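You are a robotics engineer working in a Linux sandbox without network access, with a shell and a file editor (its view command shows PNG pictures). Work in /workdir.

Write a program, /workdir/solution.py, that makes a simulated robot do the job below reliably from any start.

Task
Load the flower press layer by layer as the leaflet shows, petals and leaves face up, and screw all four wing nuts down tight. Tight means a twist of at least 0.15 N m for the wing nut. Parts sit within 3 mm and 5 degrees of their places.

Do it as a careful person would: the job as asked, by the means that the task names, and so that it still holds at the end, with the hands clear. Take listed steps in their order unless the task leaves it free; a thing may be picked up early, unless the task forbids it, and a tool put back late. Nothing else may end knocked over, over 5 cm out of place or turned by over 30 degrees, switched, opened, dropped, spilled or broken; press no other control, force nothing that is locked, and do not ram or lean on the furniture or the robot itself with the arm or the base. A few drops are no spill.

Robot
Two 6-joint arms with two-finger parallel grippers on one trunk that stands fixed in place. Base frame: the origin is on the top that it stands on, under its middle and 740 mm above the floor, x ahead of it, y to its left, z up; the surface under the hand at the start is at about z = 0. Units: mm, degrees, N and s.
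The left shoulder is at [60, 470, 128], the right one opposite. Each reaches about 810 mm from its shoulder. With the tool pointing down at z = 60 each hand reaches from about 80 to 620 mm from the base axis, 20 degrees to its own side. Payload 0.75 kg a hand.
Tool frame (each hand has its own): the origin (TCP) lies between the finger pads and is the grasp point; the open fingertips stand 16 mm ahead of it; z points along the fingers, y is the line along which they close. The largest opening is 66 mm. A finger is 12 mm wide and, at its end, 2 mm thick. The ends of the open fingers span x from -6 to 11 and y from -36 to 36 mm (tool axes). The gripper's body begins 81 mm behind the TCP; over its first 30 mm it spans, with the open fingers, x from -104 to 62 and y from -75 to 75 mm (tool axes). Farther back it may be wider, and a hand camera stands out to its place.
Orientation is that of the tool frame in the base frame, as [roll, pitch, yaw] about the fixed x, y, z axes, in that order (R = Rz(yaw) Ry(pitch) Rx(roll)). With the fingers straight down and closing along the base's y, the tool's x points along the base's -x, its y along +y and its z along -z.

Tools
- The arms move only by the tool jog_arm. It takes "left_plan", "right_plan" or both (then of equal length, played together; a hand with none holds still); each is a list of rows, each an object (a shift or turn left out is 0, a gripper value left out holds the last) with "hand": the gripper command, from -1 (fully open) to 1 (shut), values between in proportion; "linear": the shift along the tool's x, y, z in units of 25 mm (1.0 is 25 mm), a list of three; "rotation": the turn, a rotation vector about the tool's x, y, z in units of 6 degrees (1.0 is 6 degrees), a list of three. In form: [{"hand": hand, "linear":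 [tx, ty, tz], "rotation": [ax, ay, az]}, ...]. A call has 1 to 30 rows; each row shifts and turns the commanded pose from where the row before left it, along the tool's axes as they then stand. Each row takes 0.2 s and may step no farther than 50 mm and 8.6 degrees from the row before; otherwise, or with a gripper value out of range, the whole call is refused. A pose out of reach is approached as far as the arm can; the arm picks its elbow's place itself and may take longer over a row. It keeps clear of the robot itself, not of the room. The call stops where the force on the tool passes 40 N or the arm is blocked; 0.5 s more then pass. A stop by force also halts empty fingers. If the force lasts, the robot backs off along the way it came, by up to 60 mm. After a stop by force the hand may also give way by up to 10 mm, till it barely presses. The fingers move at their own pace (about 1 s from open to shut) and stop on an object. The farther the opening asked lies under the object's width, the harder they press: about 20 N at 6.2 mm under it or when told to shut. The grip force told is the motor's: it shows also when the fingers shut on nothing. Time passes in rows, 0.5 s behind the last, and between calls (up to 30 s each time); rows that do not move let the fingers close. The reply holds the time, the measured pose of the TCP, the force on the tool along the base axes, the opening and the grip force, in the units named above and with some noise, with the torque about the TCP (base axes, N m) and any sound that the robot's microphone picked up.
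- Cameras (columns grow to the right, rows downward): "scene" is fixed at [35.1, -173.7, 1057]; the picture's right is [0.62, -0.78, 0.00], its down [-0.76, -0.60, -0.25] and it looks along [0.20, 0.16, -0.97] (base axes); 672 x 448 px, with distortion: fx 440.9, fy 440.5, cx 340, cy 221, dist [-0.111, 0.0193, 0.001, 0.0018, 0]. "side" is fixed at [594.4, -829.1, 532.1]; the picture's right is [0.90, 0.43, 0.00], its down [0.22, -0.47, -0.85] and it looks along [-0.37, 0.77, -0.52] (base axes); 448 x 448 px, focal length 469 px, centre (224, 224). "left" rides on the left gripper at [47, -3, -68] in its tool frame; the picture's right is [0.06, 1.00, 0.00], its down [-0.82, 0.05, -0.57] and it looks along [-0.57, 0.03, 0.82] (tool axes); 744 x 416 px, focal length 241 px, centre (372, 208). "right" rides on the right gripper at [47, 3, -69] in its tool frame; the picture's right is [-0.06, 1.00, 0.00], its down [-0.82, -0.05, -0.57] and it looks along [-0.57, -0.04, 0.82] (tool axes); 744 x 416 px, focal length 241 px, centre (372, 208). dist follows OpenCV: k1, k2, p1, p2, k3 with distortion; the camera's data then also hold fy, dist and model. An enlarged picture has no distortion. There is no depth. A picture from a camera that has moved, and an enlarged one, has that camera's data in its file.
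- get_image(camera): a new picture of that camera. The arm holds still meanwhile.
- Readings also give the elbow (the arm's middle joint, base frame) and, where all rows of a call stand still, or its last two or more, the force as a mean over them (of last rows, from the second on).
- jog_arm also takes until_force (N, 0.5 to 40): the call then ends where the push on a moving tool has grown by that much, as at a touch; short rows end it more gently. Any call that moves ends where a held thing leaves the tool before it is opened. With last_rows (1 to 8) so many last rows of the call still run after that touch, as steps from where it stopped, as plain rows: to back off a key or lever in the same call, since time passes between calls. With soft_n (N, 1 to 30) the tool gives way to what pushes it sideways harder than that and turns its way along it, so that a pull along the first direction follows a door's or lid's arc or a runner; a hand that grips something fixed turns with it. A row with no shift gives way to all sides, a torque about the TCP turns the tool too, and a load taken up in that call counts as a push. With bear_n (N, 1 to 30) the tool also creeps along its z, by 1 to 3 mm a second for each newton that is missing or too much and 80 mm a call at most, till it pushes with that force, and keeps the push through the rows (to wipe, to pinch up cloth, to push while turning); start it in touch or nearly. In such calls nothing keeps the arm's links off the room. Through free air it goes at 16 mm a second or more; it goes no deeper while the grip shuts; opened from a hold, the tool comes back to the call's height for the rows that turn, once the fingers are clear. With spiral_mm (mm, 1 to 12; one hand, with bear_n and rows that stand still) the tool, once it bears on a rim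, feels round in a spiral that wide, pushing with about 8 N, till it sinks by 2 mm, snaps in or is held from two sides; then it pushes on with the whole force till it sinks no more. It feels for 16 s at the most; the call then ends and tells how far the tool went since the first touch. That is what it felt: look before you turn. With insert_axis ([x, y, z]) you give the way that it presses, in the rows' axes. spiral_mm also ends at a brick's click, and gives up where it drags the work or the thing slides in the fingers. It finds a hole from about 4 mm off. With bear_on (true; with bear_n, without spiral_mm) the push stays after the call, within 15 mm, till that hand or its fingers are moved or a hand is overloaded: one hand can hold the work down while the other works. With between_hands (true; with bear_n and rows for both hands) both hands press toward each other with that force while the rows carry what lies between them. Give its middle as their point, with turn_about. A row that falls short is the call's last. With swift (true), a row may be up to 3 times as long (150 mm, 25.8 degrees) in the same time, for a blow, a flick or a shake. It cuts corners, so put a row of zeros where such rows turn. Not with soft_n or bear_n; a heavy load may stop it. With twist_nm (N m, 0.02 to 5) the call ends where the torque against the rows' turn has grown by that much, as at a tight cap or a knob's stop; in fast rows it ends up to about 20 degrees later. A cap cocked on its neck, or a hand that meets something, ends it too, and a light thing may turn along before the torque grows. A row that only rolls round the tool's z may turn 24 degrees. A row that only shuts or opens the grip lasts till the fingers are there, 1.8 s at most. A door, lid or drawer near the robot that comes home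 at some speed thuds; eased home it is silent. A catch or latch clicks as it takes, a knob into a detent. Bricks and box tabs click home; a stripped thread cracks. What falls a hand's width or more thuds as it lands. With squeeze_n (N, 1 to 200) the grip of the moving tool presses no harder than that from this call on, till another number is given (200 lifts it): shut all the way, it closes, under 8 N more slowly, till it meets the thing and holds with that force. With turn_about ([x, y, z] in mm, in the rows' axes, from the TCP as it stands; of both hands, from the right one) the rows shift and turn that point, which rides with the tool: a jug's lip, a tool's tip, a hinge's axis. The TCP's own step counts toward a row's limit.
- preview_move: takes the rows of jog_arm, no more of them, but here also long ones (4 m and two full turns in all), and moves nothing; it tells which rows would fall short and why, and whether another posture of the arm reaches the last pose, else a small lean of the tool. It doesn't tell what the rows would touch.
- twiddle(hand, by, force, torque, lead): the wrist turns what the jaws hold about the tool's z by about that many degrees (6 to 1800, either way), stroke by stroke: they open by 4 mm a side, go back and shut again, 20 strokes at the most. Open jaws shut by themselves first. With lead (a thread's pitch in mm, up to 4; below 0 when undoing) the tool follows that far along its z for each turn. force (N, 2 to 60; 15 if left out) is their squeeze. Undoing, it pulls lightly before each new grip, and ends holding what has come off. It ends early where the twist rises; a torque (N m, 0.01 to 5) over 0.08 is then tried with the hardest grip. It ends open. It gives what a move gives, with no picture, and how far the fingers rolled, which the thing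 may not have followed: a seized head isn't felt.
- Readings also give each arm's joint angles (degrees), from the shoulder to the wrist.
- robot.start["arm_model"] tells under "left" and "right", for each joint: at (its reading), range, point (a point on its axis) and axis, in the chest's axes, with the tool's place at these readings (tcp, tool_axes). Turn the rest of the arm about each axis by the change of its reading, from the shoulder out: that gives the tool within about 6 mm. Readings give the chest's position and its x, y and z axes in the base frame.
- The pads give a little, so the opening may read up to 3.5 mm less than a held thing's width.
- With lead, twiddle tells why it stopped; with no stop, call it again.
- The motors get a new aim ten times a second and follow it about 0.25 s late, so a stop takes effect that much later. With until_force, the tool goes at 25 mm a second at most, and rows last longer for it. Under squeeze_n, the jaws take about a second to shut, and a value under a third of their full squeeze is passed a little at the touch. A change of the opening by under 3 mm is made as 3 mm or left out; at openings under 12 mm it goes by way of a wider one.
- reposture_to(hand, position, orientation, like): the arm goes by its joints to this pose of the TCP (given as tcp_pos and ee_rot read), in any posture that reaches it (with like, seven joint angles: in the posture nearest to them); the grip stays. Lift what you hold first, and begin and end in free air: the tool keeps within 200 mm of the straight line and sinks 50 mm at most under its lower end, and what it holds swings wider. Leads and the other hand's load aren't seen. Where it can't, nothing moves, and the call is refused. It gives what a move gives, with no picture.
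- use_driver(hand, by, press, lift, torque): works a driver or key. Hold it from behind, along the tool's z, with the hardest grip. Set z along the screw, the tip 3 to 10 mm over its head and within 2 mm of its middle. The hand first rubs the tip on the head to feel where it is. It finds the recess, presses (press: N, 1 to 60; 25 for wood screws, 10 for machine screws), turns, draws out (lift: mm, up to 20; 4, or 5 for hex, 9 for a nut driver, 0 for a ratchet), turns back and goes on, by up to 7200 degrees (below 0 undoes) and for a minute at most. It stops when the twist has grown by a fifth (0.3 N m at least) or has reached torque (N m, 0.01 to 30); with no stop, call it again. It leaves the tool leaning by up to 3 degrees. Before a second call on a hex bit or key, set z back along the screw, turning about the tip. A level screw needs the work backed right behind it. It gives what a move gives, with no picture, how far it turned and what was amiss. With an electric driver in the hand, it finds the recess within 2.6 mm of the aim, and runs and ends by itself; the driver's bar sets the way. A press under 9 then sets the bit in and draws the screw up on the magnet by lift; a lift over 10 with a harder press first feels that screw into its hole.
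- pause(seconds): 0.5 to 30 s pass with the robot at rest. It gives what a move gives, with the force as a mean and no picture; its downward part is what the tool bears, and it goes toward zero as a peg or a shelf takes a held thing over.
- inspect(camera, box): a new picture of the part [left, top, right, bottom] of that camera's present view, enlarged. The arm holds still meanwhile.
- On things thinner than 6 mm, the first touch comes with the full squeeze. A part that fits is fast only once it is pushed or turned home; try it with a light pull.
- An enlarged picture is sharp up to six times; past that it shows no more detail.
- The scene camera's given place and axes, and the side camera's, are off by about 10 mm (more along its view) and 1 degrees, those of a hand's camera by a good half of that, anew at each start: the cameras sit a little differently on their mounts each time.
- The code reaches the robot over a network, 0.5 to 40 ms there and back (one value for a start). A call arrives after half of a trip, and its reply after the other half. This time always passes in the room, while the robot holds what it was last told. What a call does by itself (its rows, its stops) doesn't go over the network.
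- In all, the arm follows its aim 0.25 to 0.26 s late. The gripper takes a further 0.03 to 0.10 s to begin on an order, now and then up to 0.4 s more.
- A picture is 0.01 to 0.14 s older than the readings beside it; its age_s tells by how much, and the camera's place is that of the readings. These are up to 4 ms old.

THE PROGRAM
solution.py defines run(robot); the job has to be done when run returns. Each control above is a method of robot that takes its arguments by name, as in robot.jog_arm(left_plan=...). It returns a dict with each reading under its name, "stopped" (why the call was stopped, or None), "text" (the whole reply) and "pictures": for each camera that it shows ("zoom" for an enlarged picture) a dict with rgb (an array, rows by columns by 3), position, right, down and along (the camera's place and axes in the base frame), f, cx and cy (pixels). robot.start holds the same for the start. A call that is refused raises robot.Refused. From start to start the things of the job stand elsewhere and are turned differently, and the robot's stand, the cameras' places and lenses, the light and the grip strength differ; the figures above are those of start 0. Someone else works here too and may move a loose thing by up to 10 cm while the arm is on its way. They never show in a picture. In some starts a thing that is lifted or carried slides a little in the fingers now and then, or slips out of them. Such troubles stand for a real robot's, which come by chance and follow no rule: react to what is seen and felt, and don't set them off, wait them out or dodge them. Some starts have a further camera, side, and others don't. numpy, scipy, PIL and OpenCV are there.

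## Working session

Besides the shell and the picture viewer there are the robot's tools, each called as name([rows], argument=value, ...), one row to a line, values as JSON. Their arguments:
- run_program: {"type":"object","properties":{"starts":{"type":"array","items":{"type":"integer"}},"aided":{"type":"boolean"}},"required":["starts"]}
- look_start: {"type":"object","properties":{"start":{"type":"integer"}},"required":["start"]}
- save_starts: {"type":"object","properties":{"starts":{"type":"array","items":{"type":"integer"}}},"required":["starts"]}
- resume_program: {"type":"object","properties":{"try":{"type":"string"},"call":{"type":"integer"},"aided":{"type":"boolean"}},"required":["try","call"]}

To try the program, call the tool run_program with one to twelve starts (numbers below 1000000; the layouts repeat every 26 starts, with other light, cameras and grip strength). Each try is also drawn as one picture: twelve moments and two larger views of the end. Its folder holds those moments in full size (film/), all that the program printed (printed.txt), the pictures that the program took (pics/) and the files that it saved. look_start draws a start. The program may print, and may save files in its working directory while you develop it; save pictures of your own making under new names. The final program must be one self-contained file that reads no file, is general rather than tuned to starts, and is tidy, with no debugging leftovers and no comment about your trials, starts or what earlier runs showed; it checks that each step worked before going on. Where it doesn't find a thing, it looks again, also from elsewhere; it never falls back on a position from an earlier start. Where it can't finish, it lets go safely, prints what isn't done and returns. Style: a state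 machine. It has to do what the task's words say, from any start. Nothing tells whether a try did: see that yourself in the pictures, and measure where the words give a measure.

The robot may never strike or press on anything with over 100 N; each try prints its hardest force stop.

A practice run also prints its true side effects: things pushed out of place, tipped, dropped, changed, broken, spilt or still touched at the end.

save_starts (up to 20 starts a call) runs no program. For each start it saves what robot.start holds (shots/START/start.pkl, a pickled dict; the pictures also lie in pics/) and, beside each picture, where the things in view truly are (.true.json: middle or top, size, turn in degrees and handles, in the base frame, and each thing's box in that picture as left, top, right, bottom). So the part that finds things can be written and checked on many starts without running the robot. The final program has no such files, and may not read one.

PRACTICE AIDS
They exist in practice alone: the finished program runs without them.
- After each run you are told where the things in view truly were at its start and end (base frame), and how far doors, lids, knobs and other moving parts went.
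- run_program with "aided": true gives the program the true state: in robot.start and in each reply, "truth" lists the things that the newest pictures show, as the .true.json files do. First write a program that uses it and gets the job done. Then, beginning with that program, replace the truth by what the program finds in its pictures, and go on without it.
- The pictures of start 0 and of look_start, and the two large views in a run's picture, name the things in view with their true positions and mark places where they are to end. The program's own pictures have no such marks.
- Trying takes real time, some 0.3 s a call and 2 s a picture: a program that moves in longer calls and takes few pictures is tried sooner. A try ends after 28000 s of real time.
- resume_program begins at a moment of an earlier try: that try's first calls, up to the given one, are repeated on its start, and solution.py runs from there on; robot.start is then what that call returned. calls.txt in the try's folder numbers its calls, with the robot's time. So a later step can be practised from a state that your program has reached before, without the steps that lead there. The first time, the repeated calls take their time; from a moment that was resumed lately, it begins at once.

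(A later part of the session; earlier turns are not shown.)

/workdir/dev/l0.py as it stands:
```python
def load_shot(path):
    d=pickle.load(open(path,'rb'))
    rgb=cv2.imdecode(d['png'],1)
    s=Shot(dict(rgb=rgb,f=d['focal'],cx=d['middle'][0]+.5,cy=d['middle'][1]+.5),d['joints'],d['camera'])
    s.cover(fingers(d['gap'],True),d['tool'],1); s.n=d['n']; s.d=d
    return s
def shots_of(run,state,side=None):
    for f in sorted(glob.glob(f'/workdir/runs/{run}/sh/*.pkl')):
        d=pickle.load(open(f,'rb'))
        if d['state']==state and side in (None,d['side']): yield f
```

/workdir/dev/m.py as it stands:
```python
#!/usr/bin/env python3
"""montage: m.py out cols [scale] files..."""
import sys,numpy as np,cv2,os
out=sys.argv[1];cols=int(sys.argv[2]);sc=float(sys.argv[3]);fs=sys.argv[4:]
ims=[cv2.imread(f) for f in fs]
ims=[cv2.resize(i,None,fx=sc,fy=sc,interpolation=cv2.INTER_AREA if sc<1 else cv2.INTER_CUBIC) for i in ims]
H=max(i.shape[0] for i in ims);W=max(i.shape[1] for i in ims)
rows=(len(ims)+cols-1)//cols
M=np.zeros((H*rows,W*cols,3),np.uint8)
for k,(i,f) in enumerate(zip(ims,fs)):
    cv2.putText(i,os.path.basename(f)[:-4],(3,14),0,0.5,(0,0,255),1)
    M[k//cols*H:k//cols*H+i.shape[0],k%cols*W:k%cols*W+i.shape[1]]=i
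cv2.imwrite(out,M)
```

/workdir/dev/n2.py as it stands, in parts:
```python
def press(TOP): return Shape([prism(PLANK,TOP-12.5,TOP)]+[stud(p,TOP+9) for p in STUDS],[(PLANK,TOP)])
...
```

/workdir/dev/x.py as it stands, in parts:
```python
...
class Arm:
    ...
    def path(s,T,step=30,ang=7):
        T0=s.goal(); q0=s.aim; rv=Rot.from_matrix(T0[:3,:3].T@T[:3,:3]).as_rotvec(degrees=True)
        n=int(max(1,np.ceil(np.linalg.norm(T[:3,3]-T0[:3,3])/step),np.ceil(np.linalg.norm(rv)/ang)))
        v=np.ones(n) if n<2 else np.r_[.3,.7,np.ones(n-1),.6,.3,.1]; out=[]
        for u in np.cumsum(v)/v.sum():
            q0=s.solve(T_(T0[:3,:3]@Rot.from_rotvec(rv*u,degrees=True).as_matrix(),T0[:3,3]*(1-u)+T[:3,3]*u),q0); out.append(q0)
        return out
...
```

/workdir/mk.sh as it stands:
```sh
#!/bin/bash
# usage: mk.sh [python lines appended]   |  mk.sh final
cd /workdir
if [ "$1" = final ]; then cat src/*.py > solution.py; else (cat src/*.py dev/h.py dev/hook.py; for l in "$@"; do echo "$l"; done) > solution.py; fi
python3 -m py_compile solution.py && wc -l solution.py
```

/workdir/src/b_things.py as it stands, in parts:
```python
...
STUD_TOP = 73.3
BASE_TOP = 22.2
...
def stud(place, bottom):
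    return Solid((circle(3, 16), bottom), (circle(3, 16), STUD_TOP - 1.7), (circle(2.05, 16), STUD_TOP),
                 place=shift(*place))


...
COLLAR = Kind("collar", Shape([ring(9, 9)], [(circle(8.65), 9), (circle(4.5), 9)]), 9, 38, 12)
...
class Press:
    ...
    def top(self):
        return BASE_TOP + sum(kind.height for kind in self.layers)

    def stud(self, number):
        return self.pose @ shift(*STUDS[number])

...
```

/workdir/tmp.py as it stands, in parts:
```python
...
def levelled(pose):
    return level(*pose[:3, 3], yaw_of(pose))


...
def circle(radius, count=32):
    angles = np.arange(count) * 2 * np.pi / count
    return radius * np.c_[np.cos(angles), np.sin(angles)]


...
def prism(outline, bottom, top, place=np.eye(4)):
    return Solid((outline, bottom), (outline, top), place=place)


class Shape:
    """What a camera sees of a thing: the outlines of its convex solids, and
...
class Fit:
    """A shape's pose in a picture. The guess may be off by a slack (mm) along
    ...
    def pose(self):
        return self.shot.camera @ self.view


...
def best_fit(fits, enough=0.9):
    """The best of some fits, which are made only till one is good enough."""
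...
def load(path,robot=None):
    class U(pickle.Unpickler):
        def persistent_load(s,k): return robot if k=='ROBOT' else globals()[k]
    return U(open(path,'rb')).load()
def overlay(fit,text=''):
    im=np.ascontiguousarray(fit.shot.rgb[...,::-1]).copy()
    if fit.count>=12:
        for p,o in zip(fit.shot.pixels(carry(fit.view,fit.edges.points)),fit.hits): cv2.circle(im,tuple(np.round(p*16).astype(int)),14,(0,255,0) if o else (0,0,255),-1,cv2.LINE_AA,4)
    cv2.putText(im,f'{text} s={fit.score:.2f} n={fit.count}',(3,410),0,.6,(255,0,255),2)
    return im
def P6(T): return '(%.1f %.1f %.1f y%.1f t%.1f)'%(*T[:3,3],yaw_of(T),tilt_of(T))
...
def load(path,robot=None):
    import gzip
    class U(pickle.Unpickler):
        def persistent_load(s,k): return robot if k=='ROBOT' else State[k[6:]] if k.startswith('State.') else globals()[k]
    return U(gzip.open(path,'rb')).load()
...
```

View /workdir/runs/042_start8/film.png

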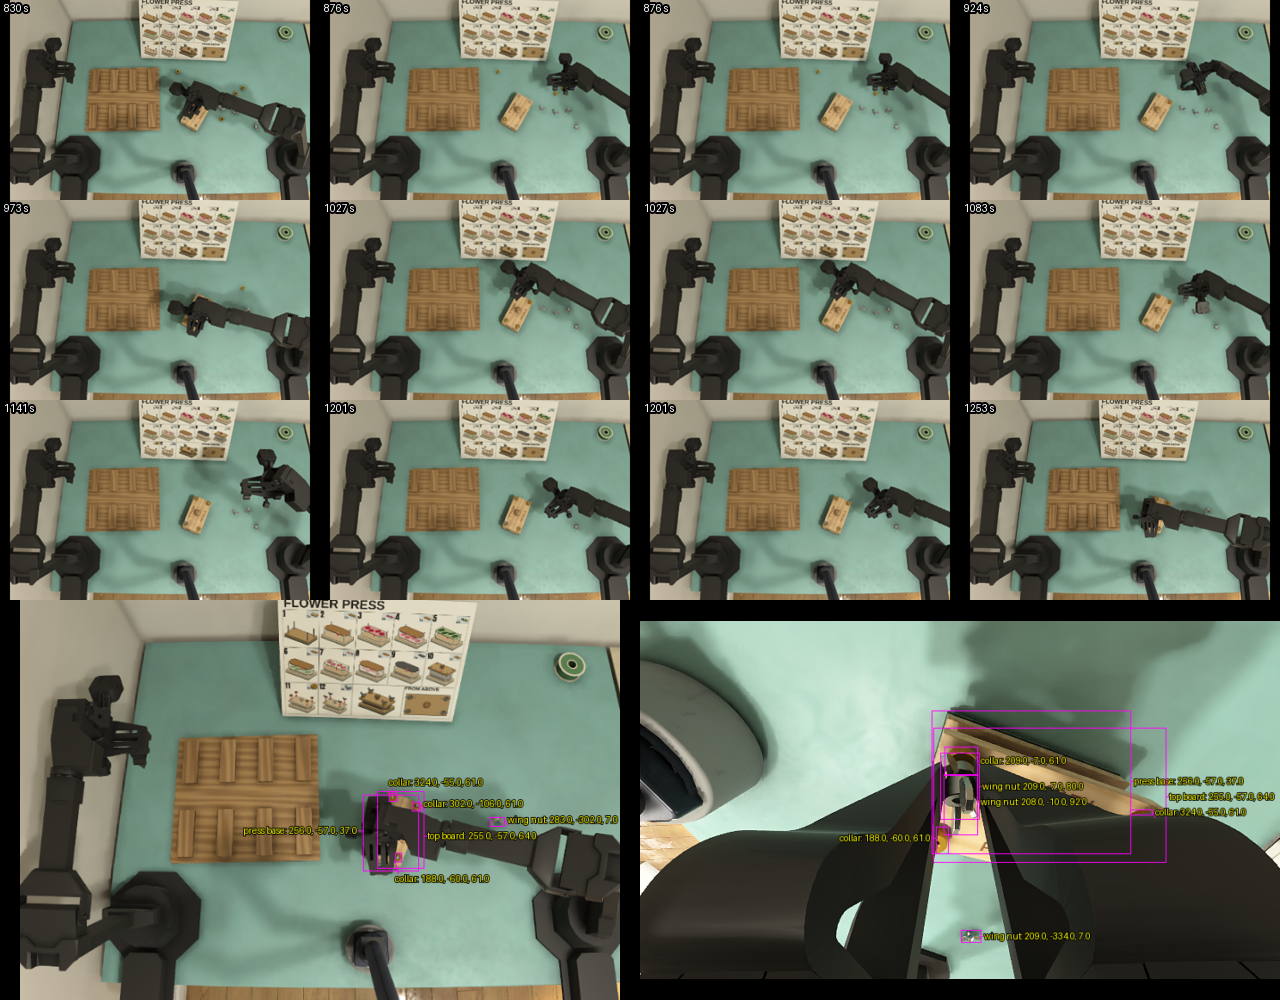

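```bash
cd /workdir && R=runs/042_start8; awk '$1>=655 && $1<=670' $R/log.txt | cut -c1-330; awk '$1>=557 && $1<=584' $R/log.txt | cut -c1-230; python3 dev/m.py v/a.jpg 3 0.6 $R/ov/0648* $R/ov/0656* $R/ov/0657* $R/ov/0664* $R/ov/0633* $R/ov/0640* $R/ov/0558* $R/ov/0563* $R/ov/0572*
```

```text
655 inspect 1105.5 right 0 {}      
656 inspect 1105.5 right 0 {}      
657 inspect 1105.5 right 0 {}      
658 jog_arm 1108.0 right 9 {} [231.0, -8.5, 92.3] [70.4, 31.1, 0.0, 70.9, -1.8, 80.0, -113.5] [1.0, 1.9, 3.5] [-0.22, 0.14, -0.05] 13.5 9.9
659 jog_arm 1110.4 right 9 {} [229.5, -10.0, 89.7] [70.4, 31.0, 0.0, 71.6, -1.7, 79.7, -113.6] [1.6, 1.3, 2.8] [-0.25, 0.07, 0.0] 13.5 10.0
660 jog_arm 1112.7 right 9 {} [230.1, -8.2, 91.8] [70.5, 31.2, 0.0, 70.9, -1.7, 80.2, -113.8] [1.4, 1.6, 3.5] [-0.24, -0.01, -0.02] 13.5 9.7
661 jog_arm 1115.1 right 9 {} [229.7, -9.3, 92.5] [70.5, 30.8, 0.0, 71.4, -1.7, 79.8, -113.6] [1.3, 2.3, 3.6] [-0.28, 0.02, 0.0] 13.5 10.2
662 jog_arm 1117.0 right 7 {} [228.8, -8.4, 83.7] [70.6, 31.3, 0.0, 72.2, -1.6, 78.5, -113.6] [-3.6, -10.7, 5.2] [0.25, -0.05, -0.03] 13.5 10.1
663 jog_arm 1122.3 right 23 {} [231.1, -9.7, 81.3] [70.3, 31.5, 0.0, 72.3, -1.8, 78.4, 160.1] [0.7, -2.8, 5.2] [0.15, 0.03, 0.06] 13.2 9.9
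664 inspect 1122.3 right 0 {}      
665 jog_arm 1124.5 right 7 {} [232.2, -14.7, 96.3] [70.0, 31.6, 0.0, 69.3, -1.7, 83.6, 160.4] [-3.4, -10.4, -10.3] [0.27, -0.02, 0.02] 13.2 9.2
666 jog_arm 1125.7 right 3 {} [232.1, -15.3, 100.7] [70.0, 31.6, 0.0, 68.5, -1.7, 84.8, 160.5] [-0.9, -6.9, -11.6] [0.22, -0.05, -0.02] 13.2 9.6
667 jog_arm 1130.8 right 28 {} [228.3, -10.5, 113.7] [70.3, 31.6, 0.0, 66.0, -1.0, 87.1, 46.0] [-2.5, -4.4, -0.6] [0.23, 0.02, 0.02] 0.5 0.1 stopped in row 22 (right hand): the held thing left the tool; the commanded pose is now the measured one
668 jog_arm 1132.0 right 1 {} [228.4, -10.6, 113.7] [70.3, 31.6, 0.0, 66.0, -1.0, 87.1, 46.0] [0.4, -2.2, -0.9] [0.21, 0.04, -0.01] 41.9 0.0
669 jog_arm 1133.3 right 4 {} [228.6, -12.1, 137.2] [70.2, 31.7, 0.0, 61.4, -1.0, 92.7, 46.0] [-0.6, 0.0, -4.3] [0.22, -0.18, 0.03] 41.9 0.0
670 reposture_to 1134.1 right 0 {'hand': 'right'} [228.6, -12.8, 138.6] [70.2, 31.7, 0.0, 61.1, -1.1, 93.1, 46.0] [-3.1, -7.7, -2.7] [0.15, 0.03, 0.0] 41.9 0.1
557 inspect 958.4 right 0 {}      
558 inspect 958.4 right 0 {}      
559 inspect 958.4 right 0 {}      
560 jog_arm 961.0 right 9 {} [207.5, -52.3, 94.7] [71.7, 20.7, 0.0, 87.5, -2.7, 73.0, -0.5] [-0.4, 2.1, 3.2] [-0.24, 0.01, -0.02] 17.3 10.2
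561 jog_arm 963.3 right 9 {} [206.3, -53.2, 94.0] [71.7, 20.6, 0.0, 87.7, -2.5, 73.0, -0.4] [0.3, 1.2, 2.9] [-0.27, 0.02, -0.03] 17.3 9.7
562 jog_arm 966.0 right 8 {} [207.5, -51.6, 74.4] [71.6, 22.3, 0.0, 89.0, -2.5, 70.1, -0.4] [0.9, 2.0, 2.9] [-0.18, 0.12, -0.02] 17.0 9.5
563 inspect 966.0 right 0 {}      
564 jog_arm 968.0 right 7 {} [205.1, -57.2, 90.0] [71.7, 21.5, 0.0, 87.2, -2.5, 74.8, -0.4] [0.0, 0.2, -6.2] [0.27, -0.02, -0.05] 17.0 10.2
565 jog_arm 969.2 right 3 {} [205.1, -56.4, 107.2] [71.8, 20.7, 0.0, 84.9, -2.5, 77.9, -0.4] [-0.1, 0.2, -6.1] [0.23, -0.02, 0.0] 17.0 9.9
566 jog_arm 970.9 right 6 {} [205.5, -54.7, 125.7] [71.7, 24.7, 0.0, 75.6, -2.2, 89.6, -0.3] [-4.5, -9.9, -2.6] [0.22, -0.18, 0.06] 17.0 9.7
567 inspect 970.9 right 0 {}      
568 inspect 970.9 right 0 {}      
569 jog_arm 973.4 right 9 {} [207.0, -53.0, 116.9] [71.8, 25.2, 0.0, 76.4, -2.7, 88.0, -2.4] [0.4, 1.5, 3.5] [-0.28, 0.02, -0.05] 17.0 10.4
570 jog_arm 975.7 right 9 {} [206.0, -55.6, 114.2] [71.8, 25.2, 0.0, 77.0, -2.7, 88.1, -2.6] [0.9, 2.4, 3.3] [-0.24, 0.04, -0.01] 17.0 10.0
571 inspect 975.7 right 0 {}      
572 inspect 975.7 right 0 {}      
573 inspect 975.7 right 0 {}      
574 jog_arm 978.3 right 9 {} [205.8, -55.8, 91.1] [71.9, 26.3, 0.0, 79.7, -2.8, 84.3, -2.6] [0.6, 2.4, 3.0] [-0.29, 0.02, -0.04] 17.0 10.5
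575 jog_arm 980.6 right 9 {} [206.0, -55.3, 91.1] [71.9, 26.5, 0.0, 79.4, -2.8, 84.5, -2.7] [0.9, 1.7, 3.4] [-0.3, 0.01, 0.04] 17.0 9.8
576 jog_arm 983.0 right 9 {} [206.1, -54.7, 91.1] [71.9, 26.6, 0.0, 79.3, -2.8, 84.6, -2.4] [0.2, 1.9, 4.3] [-0.3, 0.03, 0.04] 17.0 9.8
577 jog_arm 985.3 right 9 {} [206.1, -54.7, 90.7] [71.9, 26.6, 0.0, 79.4, -2.8, 84.4, -2.5] [0.3, 1.6, 2.8] [-0.26, 0.01, 0.03] 17.0 10.5
578 jog_arm 987.6 right 9 {} [205.8, -56.1, 92.2] [71.9, 26.3, 0.0, 79.6, -2.8, 84.5, -2.6] [0.3, 1.5, 4.3] [-0.28, 0.03, 0.0] 17.0 10.4
579 jog_arm 990.0 right 9 {} [206.2, -56.2, 91.0] [71.8, 26.2, 0.0, 80.0, -2.8, 83.9, -2.8] [0.6, 2.6, 3.1] [-0.24, 0.03, 0.04] 17.0 10.2
580 jog_arm 992.1 right 8 {} [206.0, -55.5, 73.1] [71.8, 27.7, 0.0, 81.1, -2.7, 81.9, -2.8] [-0.2, 1.0, 2.3] [-0.18, 0.14, -0.01] 17.0 10.5
581 inspect 992.1 right 0 {}      
582 jog_arm 993.3 right 1 {} [207.0, -55.8, 72.7] [71.8, 27.8, 0.0, 81.1, -2.9, 81.9, -2.8] [0.9, 2.5, 2.4] [-0.24, 0.15, -0.02] 38.1 0.1
583 jog_arm 994.7 right 4 {} [205.5, -57.8, 99.7] [71.8, 27.2, 0.0, 77.0, -2.8, 88.6, -2.7] [-0.4, 0.2, -4.9] [0.21, -0.13, 0.03] 38.1 0.0
584 inspect 994.7 right 0 {}      
```

View /workdir/v/a.jpg

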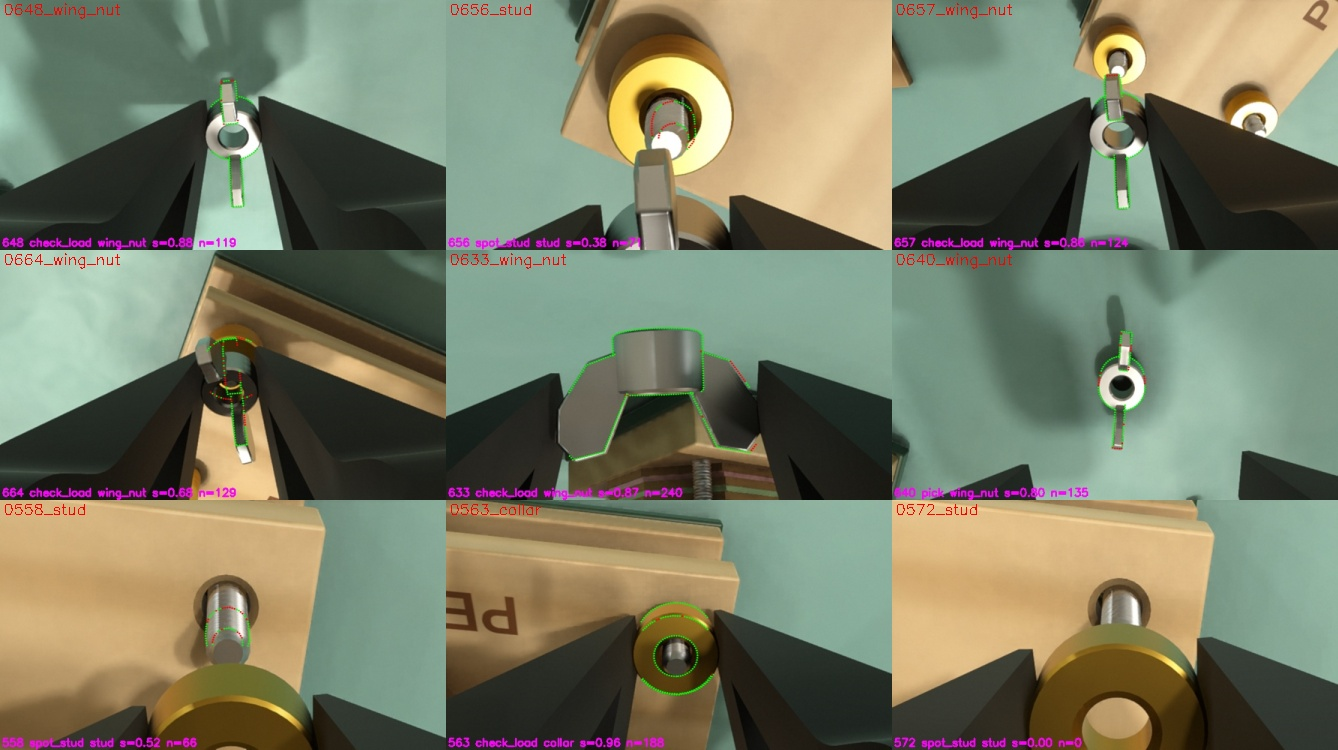

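```bash
cd /workdir && cat src/c_shot.py && cat src/f_find.py
```

```text
# ---------------------------------------------------------------------------
# Fitting a shape to the edges in a picture
# ---------------------------------------------------------------------------
class Shot:
    """A picture of a hand camera, with the joint readings at which it was taken."""

    def __init__(self, picture, joints, camera):
        self.rgb = np.asarray(picture["rgb"])
        self.focal = picture["f"]
        self.middle = np.array([picture["cx"], picture["cy"]]) - 0.5
        self.joints, self.camera = joints, camera
        self.colours = np.log(cv2.GaussianBlur(self.rgb.astype(np.float32), (0, 0), 0.8) + 12)
        self.clear = np.zeros(self.rgb.shape[:2], np.uint8)
        self.clear[3:-3, 3:-3] = 1

    def pixels(self, points):
        """Where points, given in the camera's frame, show."""
        return points[:, :2] / np.maximum(points[:, 2:], 1) * self.focal + self.middle

    def point(self, pixel, z):
        """The point at a height that shows at a pixel."""
        ray = self.camera[:3, :3] @ np.r_[(pixel - self.middle) / self.focal, 1]
        return self.camera[:3, 3] + ray * (z - self.camera[2, 3]) / min(ray[2], -0.3)

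    def silhouette(self, shape, pose, margin=0):
        mask = np.zeros_like(self.clear)
        view = inverse(self.camera) @ pose
        for solid in shape.solids:
            hull = cv2.convexHull(np.rint(self.pixels(carry(view, solid.corners))).astype(np.int32))
            cv2.fillConvexPoly(mask, hull, 1)
            if margin:
                cv2.polylines(mask, [hull], True, 1, 2 * int(margin) + 1)
        return mask

    def cover(self, shape, pose, margin):
        """Leaves out what a thing in the foreground hides."""
        self.clear &= 1 - self.silhouette(shape, pose, 2 + margin * self.focal / 100)

    def sample(self, pixels, image=None):
        return cv2.remap(self.colours if image is None else image, pixels.astype(np.float32), None,
                         cv2.INTER_LINEAR, borderMode=cv2.BORDER_REPLICATE)

    def top_view(self, corner, size, cell, z):
        """The colours on a level grid, and which of its cells are in plain view."""
        cells = np.indices(size).reshape(2, -1).T
        points = carry(inverse(self.camera), at_height(corner + cells * cell, z))
        return self.sample(self.pixels(points).reshape(*size, 2)), self.shows(points).reshape(size)

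    def shows(self, points):
        """Tells which points, given in the camera's frame, are in plain view."""
        size = self.clear.shape
        pixels = np.rint(np.clip(self.pixels(points), 0, (size[1] - 1, size[0] - 1))).astype(int)
        return (points[:, 2] > 10) & (self.clear[pixels[:, 1], pixels[:, 0]] > 0)


class Edges:
    """Points along the visible edges of a shape in a given view (its pose in
    the camera's frame), and how strong an edge the picture has across each."""

    def __init__(self, shot, shape, view, reach, warm):
        self.shot = shot
        eye = inverse(view)[:3, 3]
        loops = [solid.corners[cv2.convexHull(shot.pixels(carry(view, solid.corners)).astype(np.float32),
                                              returnPoints=False)[:, 0]] for solid in shape.solids]
        outer = sum(map(len, loops))
        loops += [rim for rim in shape.rims if eye[2] > rim[0, 2]]
        first, last = np.vstack(loops), np.vstack([np.roll(loop, -1, axis=0) for loop in loops])
        spans = shot.pixels(carry(view, last)) - shot.pixels(carry(view, first))
        lengths = np.linalg.norm(spans, axis=1) + 1e-9
        ends = np.cumsum(np.minimum(lengths, 2000))
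        along = np.arange(1, ends[-1], max(4, ends[-1] / 700))
        piece = np.searchsorted(ends, along)
        part = (ends[piece] - along) / np.minimum(lengths, 2000)[piece]
        points = last[piece] + (first - last)[piece] * part[:, None]
        seen = shot.shows(carry(view, points))
        seen[seen] = ~shape.hides(eye, points[seen], -0.25)
        if warm:
            seen &= piece < outer
        self.points, self.loops = points[seen], np.repeat(np.arange(len(loops)), list(map(len, loops)))[piece[seen]]
        tangents = (spans / lengths[:, None])[piece[seen]]
        self.normals = np.c_[tangents[:, 1], -tangents[:, 0]]
        self.start = shot.pixels(carry(view, self.points))
        if len(self.points) < 12:
            return
        self.step = max(0.5, reach / 40)
        self.offsets = np.arange(-reach, reach + 1e-6, self.step)
        across = self.start[:, None] + self.normals[:, None] * self.offsets[:, None]
        colours = sum(shot.sample(across + tangents[:, None] * k) for k in (-1.5, 0, 1.5)) / 3
        slope = np.gradient(colours, axis=1) / min(self.step, 1.5)
        strength = np.maximum(slope[..., 1] - slope[..., 0], 0) * 2 if warm else np.linalg.norm(slope, axis=2)
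        self.strength = strength / (strength + 0.06)
        before, here, after = strength[:, :-2], strength[:, 1:-1], strength[:, 2:]
        self.peaks = np.where((here >= before) & (here > after) & (here > 0.012), self.strength[:, 1:-1], 0)
        self.places = self.offsets[1:-1] + self.step / 2 * np.clip(
            (before - after) / np.minimum(before - 2 * here + after, -1e-9), -1, 1)

    def slopes(self, view):
        """How far each point moves across its edge for a twist of the shape."""
        points = carry(view, self.points)
        depth = points[:, 2:]
        pull = np.c_[self.normals / depth, -(self.normals * points[:, :2]).sum(1, keepdims=True) / depth ** 2]
        pull = self.shot.focal * pull @ view[:3, :3]
        return np.c_[pull, np.cross(self.points, pull)]

    def misses(self, view, doubt):
        """The way from each point to the likeliest edge, and that edge's strength."""
        moved = ((self.shot.pixels(carry(view, self.points)) - self.start) * self.normals).sum(1)
        ways = self.places - moved[:, None]
        likely = self.peaks * np.exp(-0.5 * (ways / doubt) ** 2)
        best = np.arange(len(ways)), likely.argmax(1)
        return ways[best], np.where(likely[best] > 1e-6, self.peaks[best], 0)

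    def search(self, view, twists, blur):
        """The twist, out of many, that lays the points on the strongest edges."""
        size = 2 * int(blur / self.step) + 1
        strength = cv2.blur(cv2.dilate(self.peaks, np.ones((1, size))), (size, 1))
        index = np.rint((twists @ self.slopes(view).T - self.offsets[1]) / self.step).astype(int)
        return twists[strength[np.arange(len(strength)), np.clip(index, 0, strength.shape[1] - 1)].mean(1).argmax()]


class Fit:
    """A shape's pose in a picture. The guess may be off by a slack (mm) along
    the table and by a slack_yaw about the vertical; beyond that, its doubt
    (mm along and across the table, degrees of tilt and of yaw) holds it. The
    score is the share of the edges found, in the direction where it is least."""

    def __init__(self, shot, shape, guess, slack=3.0, slack_yaw=3.0, doubt=(3, 1, 0.5, 3), warm=False):
        self.shot, self.score, self.count = shot, 0.0, 0
        self.view = self.guess = inverse(shot.camera) @ guess
        scale = shot.focal / max(self.view[2, 3], 30)
        size = np.linalg.norm(shape.corners[:, :2], axis=1).max()
        to_own = np.kron(np.eye(2), guess[:3, :3].T)
        spread = np.array(doubt)[[0, 0, 1, 2, 2, 3]] * [1, 1, 1, DEG, DEG, DEG]
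        self.prior = to_own @ np.diag(spread ** -2.0) @ to_own.T
        if slack:
            swing = slack_yaw * DEG * size
            edges = Edges(shot, shape, self.view, (1.4 * slack + swing + 1) * scale, warm)
            if len(edges.points) < 12:
                return
            pitch = max(slack / 8, 0.7 / scale)
            steps = np.arange(-slack, slack + pitch / 2, pitch)
            yaws = np.linspace(-slack_yaw, slack_yaw, 2 * min(int(swing / pitch), 6) + 1) if swing > pitch else [0]
            twists = np.array(list(itertools.product(steps, steps, [0], [0], [0], np.multiply(yaws, DEG)))) @ to_own.T
            self.view = self.guess = self.view @ from_twist(edges.search(self.view, twists, 0.6 * pitch * scale))
            self.refine(shape, max(3, (pitch + 0.4 * doubt[1] + 0.5 * spread[3] * size) * scale), warm)
        for width in (max(3, 0.7 * scale), 2):
            self.refine(shape, width, False)

    def refine(self, shape, width, warm):
        edges = Edges(self.shot, shape, self.view, 2.5 * width + 1, warm)
        self.score, self.count = 0.0, len(edges.points)
        if self.count < 12:
            return
        for doubt in np.geomspace(width, max(1, width / 4), 6):
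            ways, strength = edges.misses(self.view, doubt)
            slopes = edges.slopes(self.view)
            weights = strength / (1 + (ways / doubt) ** 2) ** 2 / (3 * doubt ** 2)
            self.information = slopes.T @ (slopes * weights[:, None])
            pull = slopes.T @ (weights * ways) + self.prior @ to_twist(inverse(self.view) @ self.guess)
            self.view = self.view @ from_twist(np.linalg.solve(self.information + self.prior, pull))
        ways, strength = edges.misses(self.view, 1.5)
        near = max(1.2, 0.25 * self.shot.focal / self.view[2, 3])
        self.hits = (abs(ways) < near) & (strength > 0.25)
        weights = (edges.normals @ circle(1, 16)[:8].T) ** 2
        self.score, self.edges = (self.hits @ weights / (weights.sum(0) + 1)).min(), edges

    def share(self, loops):
        """The share of the edges found on some of the shape's solids."""
        return self.hits[np.isin(self.edges.loops, loops)].sum() / (np.isin(self.edges.loops, loops).sum() + 1)

    @property
    def pose(self):
        return self.shot.camera @ self.view


# ---------------------------------------------------------------------------
# Finding things in a picture
# ---------------------------------------------------------------------------
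def outline_points(outline, pitch):
    """Points along a convex outline about the origin, with their outward normals."""
    outline = outline[np.argsort(np.arctan2(outline[:, 1], outline[:, 0]))]
    points, normals = [], []
    for first, last in zip(outline, np.roll(outline, -1, axis=0)):
        length = np.linalg.norm(last - first)
        count = max(1, round(length / pitch))
        points += [first + (last - first) * (k + 0.5) / count for k in range(count)]
        normals += [np.arctan2(first[0] - last[0], last[1] - first[1]) / DEG] * count
    return np.array(points), np.array(normals)


def hunt(shot, outline, z, blur, warm, count):
    """The likeliest level poses of an outline at a height, anywhere in a picture.
    With warm, only edges count that are warmer in colour on their inside."""
    cell, size, border, step = 2.5, 320, 36, 5
    corner = shot.point(np.flip(shot.clear.shape) / 2, z)[:2] - size * cell / 2
    colours, seen = shot.top_view(corner, (size, size), cell, z)
    seen = cv2.erode(seen.astype(np.float32), np.ones((3, 3)))
    slopes = np.gradient(cv2.GaussianBlur(colours, (0, 0), 0.6), axis=(0, 1))
    if warm:
        slopes = [slope[..., 1:2] - slope[..., :1] for slope in slopes]
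    width = 2 * round(blur / cell) + 1
    edges = []
    for c, s in circle(1, 360 // step).astype(np.float32):
        across, along = c * slopes[0] + s * slopes[1], c * slopes[1] - s * slopes[0]
        strength = np.maximum(across[..., 0], 0) if warm else np.linalg.norm(across, axis=2)
        strength = np.maximum(strength - 1.5 * np.linalg.norm(along, axis=2), 0) * seen
        strength = cv2.dilate(strength / (strength + 0.04), np.ones((width, width)))
        edges.append(cv2.blur(strength, (width, width)) * seen)
    points, normals = outline_points(outline, 9)
    inner = size - 2 * border
    yaws = np.arange(0, 180, step)
    scores = np.zeros((len(yaws), inner, inner), np.float32)
    for score, yaw in zip(scores, yaws):
        cells = np.rint(points @ turn(2, yaw)[:2, :2].T / cell).astype(int) + border
        for (i, j), normal in zip(cells, normals):
            score += edges[round((normal + yaw) / step) % len(edges)][i:i + inner, j:j + inner]
    best, poses = scores.max(0) / len(points), []
    while len(poses) < count and best.max() > 0.25:
        i, j = np.unravel_index(best.argmax(), best.shape)
        poses.append(level(*(corner + (np.array([i, j]) + border) * cell), 0, yaws[scores[:, i, j].argmax()]))
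        cv2.circle(best, (int(j), int(i)), round(40 / cell), 0, -1)
    return poses


def best_fit(fits, enough=0.9):
    """The best of some fits, which are made only till one is good enough."""
    best = None
    for fit in fits:
        if best is None or fit.score > best.score:
            best = fit
        if best.score > enough:
            break
    return best


def fit_wood(shot, shape, guess, telling, rough):
    """Fits the press or the board, whose telling solids have to show. With rough,
    the camera may be off by several degrees."""
    def attempt(x, z):
        doubt = (20, 10, 4, 8) if rough else (8, 2, 0.7, 5)
        fit = Fit(shot, shape, guess @ shift(x, 0, z), 10, 5, doubt, warm=True)
        fit = Fit(shot, shape, fit.pose, 4, 2, doubt)
        fit.score = fit.score and min(fit.score, fit.share(telling) + 0.1)
        return fit

    return best_fit((attempt(x, z) for z in (0, -14, 14)[:1 + 2 * rough] for x in (0, -8, 8)), 0.85)


def specks(shot, things):
    """The places of small things on the mat."""
    covered = off_mat(shot) & shot.clear
    for thing in things:
        covered &= 1 - shot.silhouette(thing.shape, thing.pose, shot.focal / 100)
    covered = cv2.morphologyEx(cv2.morphologyEx(covered, cv2.MORPH_OPEN, disc(1)), cv2.MORPH_CLOSE, disc(3))
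    _, _, boxes, middles = cv2.connectedComponentsWithStats(covered)
    for (left, top, width, height, area), middle in zip(boxes[1:], middles[1:]):
        point = shot.point(middle, 6)
        scale = carry(inverse(shot.camera), point)[2] / shot.focal
        whole = shot.clear[max(0, top - 8):top + height + 8, max(0, left - 8):left + width + 8].all()
        if whole and 70 < area * scale ** 2 < 900 and max(width, height) * scale < 50:
            yield point


def fit_small_part(shot, point):
    """The collar or wing nut at a point, however it lies, and how sure that is."""
    x, y = point[:2]
    guesses = [(COLLAR, level(x, y, 0, 0))] + [(NUT, level(x, y, 0, yaw)) for yaw in range(0, 180, 30)]
    guesses += [(kind, lying(kind, x, y, heading) @ shift(z=-middle))
                for kind, middle in ((NUT, 8), (COLLAR, 4.5)) for heading in range(0, 360, 30)]
    best = 0, None
    for kind, guess in guesses:
        turns = kind is NUT or tilt_of(guess) > 0
        doubt = (4, 1.5, 7 if tilt_of(guess) else 0.5, 12 if turns else 0.1)
        fit = Fit(shot, kind.shape, guess, 5, 15 * turns, doubt)
        best = max(best, (fit.score, Part(kind, fit.pose)), key=lambda pair: pair[0])
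        if best[0] > 0.85:
            break
    return best


def colour_of_mat(shot):
    return np.median(shot.colours[(off_mat(shot) == 0) & (shot.clear > 0)], axis=0)


def tints(shot, view, points, mat):
    """How much redder, lighter and bluer than the mat some points of a thing are."""
    points = carry(view, points)
    colours = shot.sample(shot.pixels(points)[None])[0][shot.shows(points)] - mat
    return colours - colours[:, [1]] * [1, 0, 1]


def kind_of_sheet(fit, mat):
    """Tells the sheets apart by the tint of their border, and by whether petals or leaves show."""
    border = tints(fit.shot, fit.view, at_height(outline_points(SHEET * 0.88, 5)[0], 3), mat)
    middle = tints(fit.shot, fit.view, lattice(3, (3, -50, 50, -12, 12), (3, -50, 50, -12, 12)), mat)
    if min(len(border), len(middle)) < 20:
        return None
    red, light, blue = np.median(border, axis=0)
    if (np.linalg.norm(middle[:, ::2] - [red, blue], axis=1) > 0.12).mean() > 0.25:
        known = {PINK: (0.47, 0.07), GREEN: (0.13, -0.18), WHITE: (0.26, 0.02)}
    else:
        known = {CARD: (0.46, -0.32), PAD: (0.25, 0.06)} if light < -0.05 else {CARD: (0.46, -0.32)}
    return next((kind for kind, tint in known.items() if apart(tint, (red, blue)) < 0.1), None)
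```

```bash
cd /workdir && R=runs/042_start8; python3 dev/m.py v/a.jpg 2 0.9 $R/ov/0557* $R/ov/0558* $R/ov/0655* $R/ov/0656* $R/ov/0511* $R/ov/0512*
```

```text
(no output)
```

View /workdir/v/a.jpg

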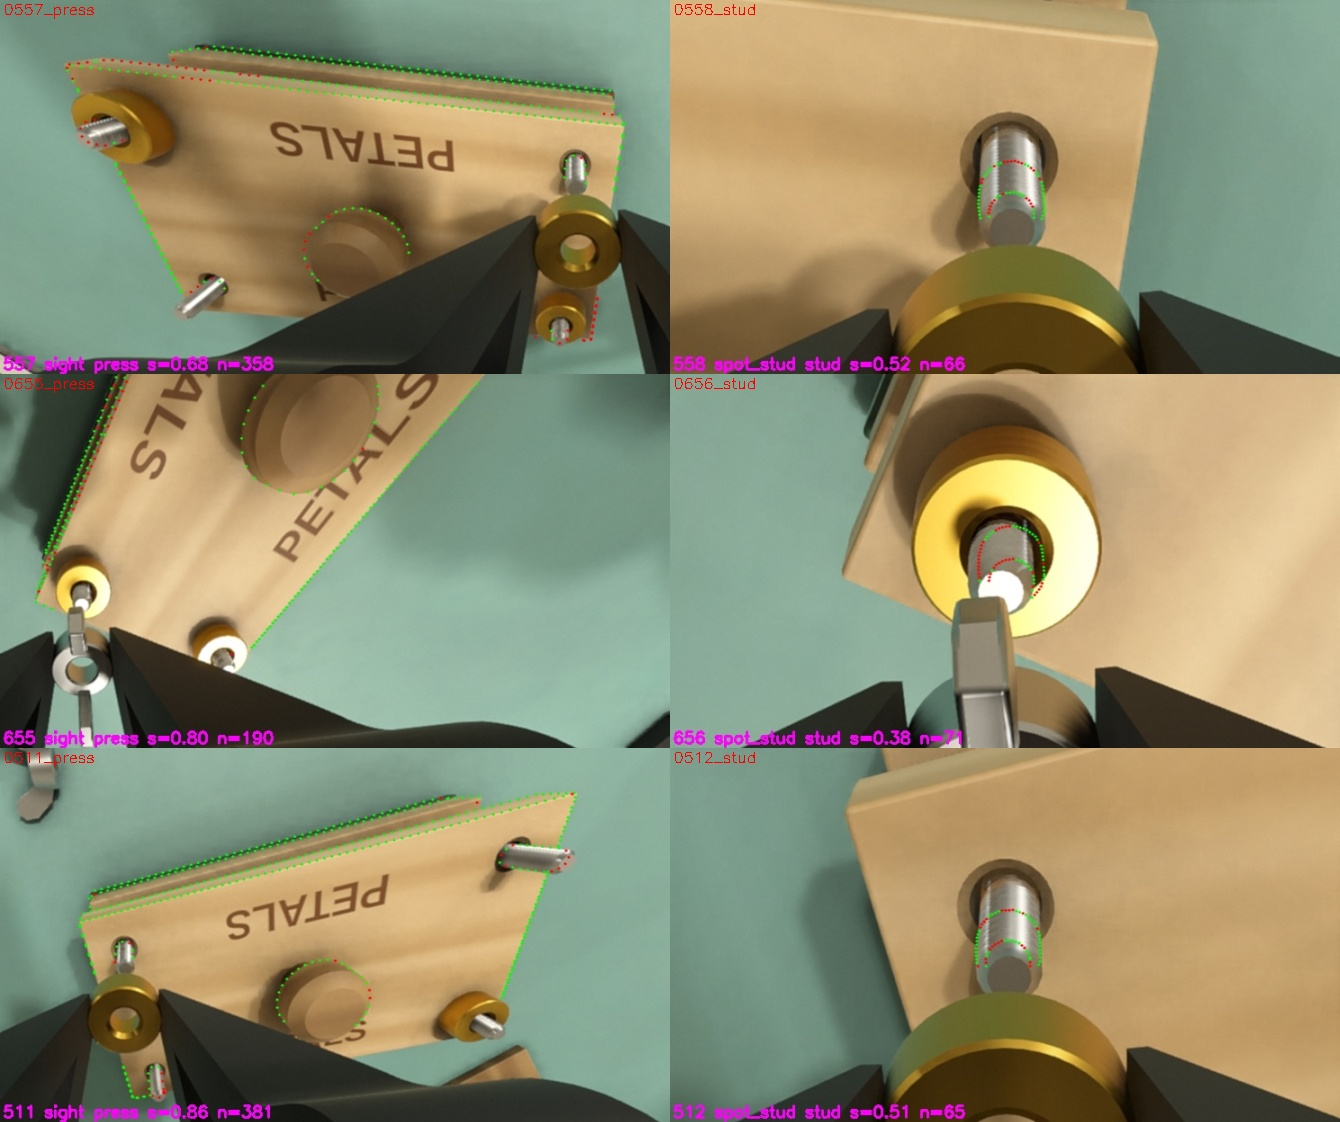

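```bash
cd /workdir && cat > dev/t1.py <<'E'
for n in (484,511,557,608,655):
    s=load_shot(f'/workdir/runs/042_start8/sh/{n:04d}.pkl')
    if n in (511,655):
        for t in s.d['truth']: print({k:v for k,v in t.items() if k!='box'})
E
cat solution.py dev/l0.py dev/t1.py > tmp.py && python3 tmp.py | cut -c1-200
```

```text
{'name': 'press base', 'centre': [269.0, -58.0, 37.0], 'size': [152.0, 84.0, 73.0], 'yaw': -31.0, 'tilt': 0, 'foot_top_z': [0.0, 73.0]}
{'name': 'press card', 'centre': [270.0, -56.0, 23.0], 'size': [146.0, 60.0, 3.0], 'yaw': 149.0, 'tilt': 0, 'foot_top_z': [22.0, 25.0]}
{'name': 'blotter', 'centre': [269.0, -56.0, 26.0], 'size': [146.0, 60.0, 2.0], 'yaw': -31.0, 'tilt': 0, 'foot_top_z': [25.0, 27.0]}
{'name': 'press card', 'centre': [269.0, -57.0, 28.0], 'size': [146.0, 60.0, 3.0], 'yaw': 149.0, 'tilt': 0, 'foot_top_z': [27.0, 30.0]}
{'name': 'blotter', 'centre': [269.0, -57.0, 31.0], 'size': [146.0, 60.0, 2.0], 'yaw': -31.0, 'tilt': 0, 'foot_top_z': [30.0, 32.0]}
{'name': 'press card', 'centre': [269.0, -57.0, 33.0], 'size': [146.0, 60.0, 3.0], 'yaw': 149.0, 'tilt': 0, 'foot_top_z': [32.0, 35.0]}
{'name': 'blotter', 'centre': [269.0, -56.0, 35.0], 'size': [146.0, 60.0, 2.0], 'yaw': -31.0, 'tilt': 0, 'foot_top_z': [34.0, 36.0]}
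{'name': 'top board', 'centre': [269.0, -58.0, 63.0], 'size': [150.0, 82.0, 38.0], 'yaw': -31.0, 'tilt': 0, 'foot_top_z': [44.0, 82.0]}
{'name': 'collar', 'centre': [479.0, 22.0, 5.0], 'size': [18.0, 18.0, 9.0], 'yaw': -23.0, 'tilt': 0, 'foot_top_z': [0.0, 9.0]}
{'name': 'collar', 'centre': [396.0, -289.0, 5.0], 'size': [18.0, 18.0, 9.0], 'yaw': -84.0, 'tilt': 0, 'foot_top_z': [0.0, 9.0]}
{'name': 'collar', 'centre': [229.0, -2.0, 61.0], 'size': [18.0, 18.0, 9.0], 'yaw': 174.0, 'tilt': 0, 'foot_top_z': [56.0, 65.0]}
{'name': 'collar', 'centre': [307.0, -114.0, 104.0], 'size': [18.0, 18.0, 9.0], 'yaw': 98.0, 'tilt': 1, 'foot_top_z': [100.0, 109.0]}
{'name': 'wing nut', 'centre': [295.0, -178.0, 7.0], 'size': [33.0, 14.0, 19.0], 'yaw': 51.0, 'tilt': 90, 'foot_top_z': [-4.0, 18.0]}
{'name': 'wing nut', 'centre': [277.0, -239.0, 7.0], 'size': [33.0, 14.0, 19.0], 'yaw': 60.0, 'tilt': 90, 'foot_top_z': [0.0, 14.0]}
{'name': 'wing nut', 'centre': [283.0, -302.0, 7.0], 'size': [33.0, 14.0, 19.0], 'yaw': -79.0, 'tilt': 90, 'foot_top_z': [0.0, 14.0]}
{'name': 'wing nut', 'centre': [209.0, -334.0, 7.0], 'size': [33.0, 14.0, 19.0], 'yaw': 5.0, 'tilt': 90, 'foot_top_z': [0.0, 14.0]}
{'name': 'press base', 'centre': [266.0, -60.0, 37.0], 'size': [152.0, 84.0, 73.0], 'yaw': -28.0, 'tilt': 0, 'foot_top_z': [0.0, 73.0]}
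{'name': 'press card', 'centre': [268.0, -59.0, 23.0], 'size': [146.0, 60.0, 3.0], 'yaw': 151.0, 'tilt': 0, 'foot_top_z': [22.0, 25.0]}
{'name': 'blotter', 'centre': [267.0, -59.0, 26.0], 'size': [146.0, 60.0, 2.0], 'yaw': -29.0, 'tilt': 0, 'foot_top_z': [25.0, 27.0]}
{'name': 'press card', 'centre': [267.0, -60.0, 28.0], 'size': [146.0, 60.0, 3.0], 'yaw': 152.0, 'tilt': 0, 'foot_top_z': [27.0, 30.0]}
{'name': 'blotter', 'centre': [266.0, -59.0, 31.0], 'size': [146.0, 60.0, 2.0], 'yaw': -28.0, 'tilt': 0, 'foot_top_z': [30.0, 32.0]}
{'name': 'press card', 'centre': [267.0, -59.0, 33.0], 'size': [146.0, 60.0, 3.0], 'yaw': 151.0, 'tilt': 0, 'foot_top_z': [32.0, 35.0]}
{'name': 'blotter', 'centre': [267.0, -59.0, 35.0], 'size': [146.0, 60.0, 2.0], 'yaw': -29.0, 'tilt': 0, 'foot_top_z': [34.0, 36.0]}
{'name': 'top board', 'centre': [266.0, -61.0, 63.0], 'size': [150.0, 82.0, 38.0], 'yaw': -28.0, 'tilt': 0, 'foot_top_z': [44.0, 82.0]}
{'name': 'collar', 'centre': [199.0, -56.0, 61.0], 'size': [18.0, 18.0, 9.0], 'yaw': 55.0, 'tilt': 0, 'foot_top_z': [56.0, 65.0]}
{'name': 'collar', 'centre': [334.0, -65.0, 61.0], 'size': [18.0, 18.0, 9.0], 'yaw': -32.0, 'tilt': 0, 'foot_top_z': [56.0, 65.0]}
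{'name': 'collar', 'centre': [225.0, -7.0, 61.0], 'size': [18.0, 18.0, 9.0], 'yaw': 177.0, 'tilt': 0, 'foot_top_z': [56.0, 65.0]}
{'name': 'collar', 'centre': [308.0, -114.0, 61.0], 'size': [18.0, 18.0, 9.0], 'yaw': 99.0, 'tilt': 0, 'foot_top_z': [56.0, 65.0]}
{'name': 'wing nut', 'centre': [226.0, -6.0, 112.0], 'size': [33.0, 14.0, 19.0], 'yaw': -178.0, 'tilt': 2, 'foot_top_z': [102.0, 122.0]}
{'name': 'wing nut', 'centre': [277.0, -239.0, 7.0], 'size': [33.0, 14.0, 19.0], 'yaw': 60.0, 'tilt': 90, 'foot_top_z': [0.0, 14.0]}
{'name': 'wing nut', 'centre': [283.0, -302.0, 7.0], 'size': [33.0, 14.0, 19.0], 'yaw': -79.0, 'tilt': 90, 'foot_top_z': [0.0, 14.0]}
{'name': 'wing nut', 'centre': [209.0, -334.0, 7.0], 'size': [33.0, 14.0, 19.0], 'yaw': 5.0, 'tilt': 90, 'foot_top_z': [0.0, 14.0]}
```

```bash
cd /workdir && python3 - <<'E'
import sys; sys.path.insert(0,'dev'); from sub import *
sub('b_things.py', "return BASE_TOP + sum(kind.height for kind in self.layers)", "return BASE_TOP + sum(kind.height - 0.15 for kind in self.layers)")
E
./mk.sh; cat > dev/t1.py <<'E'
R='/workdir/runs/042_start8'
os.makedirs('v/o',exist_ok=True)
for f in glob.glob('v/o/*'): os.remove(f)
for st,n,num in (('0466_SET_COLLAR',484,0),('0493_SET_COLLAR',511,1),('0539_SET_COLLAR',557,2),('0584_SET_COLLAR',608,3),('0637_START_NUT',655,0),('0711_START_NUT',732,0)):
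    job=load(f'{R}/st/{st}.pkl'); press=job.press
    s=load_shot(f'{R}/sh/{n:04d}.pkl')
    hold=None
    fit=best_fit((Fit(s,press.shape,press.pose,5*k,2.5*k,(3,2,0.7,3)) for k in (1,.4,0)),0.8)
    fit=Fit(s,press.shape,fit.pose,0,0,(3,2,0.7,3))
    press.pose=levelled(fit.pose,STUD_TOP)
    cv2.imwrite(f'v/o/{n}.jpg',overlay(fit))
    s=load_shot(f'{R}/sh/{n+1:04d}.pkl')
    foot=press.stud(num)
    floor=press.top+COLLAR.height*(num in press.collars)
    tip=Shape([stud((0,0),floor-3)],[(circle(2.05,16),STUD_TOP)],[prism(circle(20),0,floor)])
    out=[]
    for k in (2,0.8,0):
        f2=Fit(s,tip,foot,k,0,(1.5,.1,.1,.1)); out.append('%.2f %s'%(f2.score,f2.pose[:2,3]-foot[:2,3]))
        if k==2: cv2.imwrite(f'v/o/{n+1}.jpg',overlay(f2))
    print(n,'%.2f'%fit.score,P6(fit.pose),out)
E
cat solution.py dev/l0.py dev/t1.py > tmp.py && python3 tmp.py | cut -c1-200; python3 dev/m.py v/a.jpg 3 0.6 v/o/*
```

```text
2052 solution.py
484 0.82 (271.7 -58.0 0.1 y148.8 t0.3) ['0.65 [-0.42 -0.06]', '0.48 [-0.14  0.66]', '0.54 [-0.4  -0.01]']
511 0.83 (272.4 -57.0 0.1 y148.8 t0.4) ['0.60 [-0.07  0.42]', '0.46 [0.43 0.98]', '0.56 [-0.05  0.42]']
557 0.65 (272.4 -58.0 -0.9 y148.9 t0.6) ['0.63 [0.06 0.3 ]', '0.68 [0.05 0.27]', '0.63 [0.06 0.28]']
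608 0.88 (270.0 -59.7 0.4 y151.5 t0.5) ['0.31 [-0.43  0.38]', '0.54 [-0.36  0.47]', '0.46 [-0.02  0.14]']
655 0.75 (270.8 -59.7 0.1 y151.7 t0.9) ['0.61 [0.16 0.91]', '0.61 [0.16 0.91]', '0.45 [0.28 0.15]']
732 0.69 (259.4 -56.3 0.9 y157.3 t0.7) ['0.42 [0.25 0.24]', '0.47 [0.26 0.14]', '0.39 [0.11 0.05]']
```

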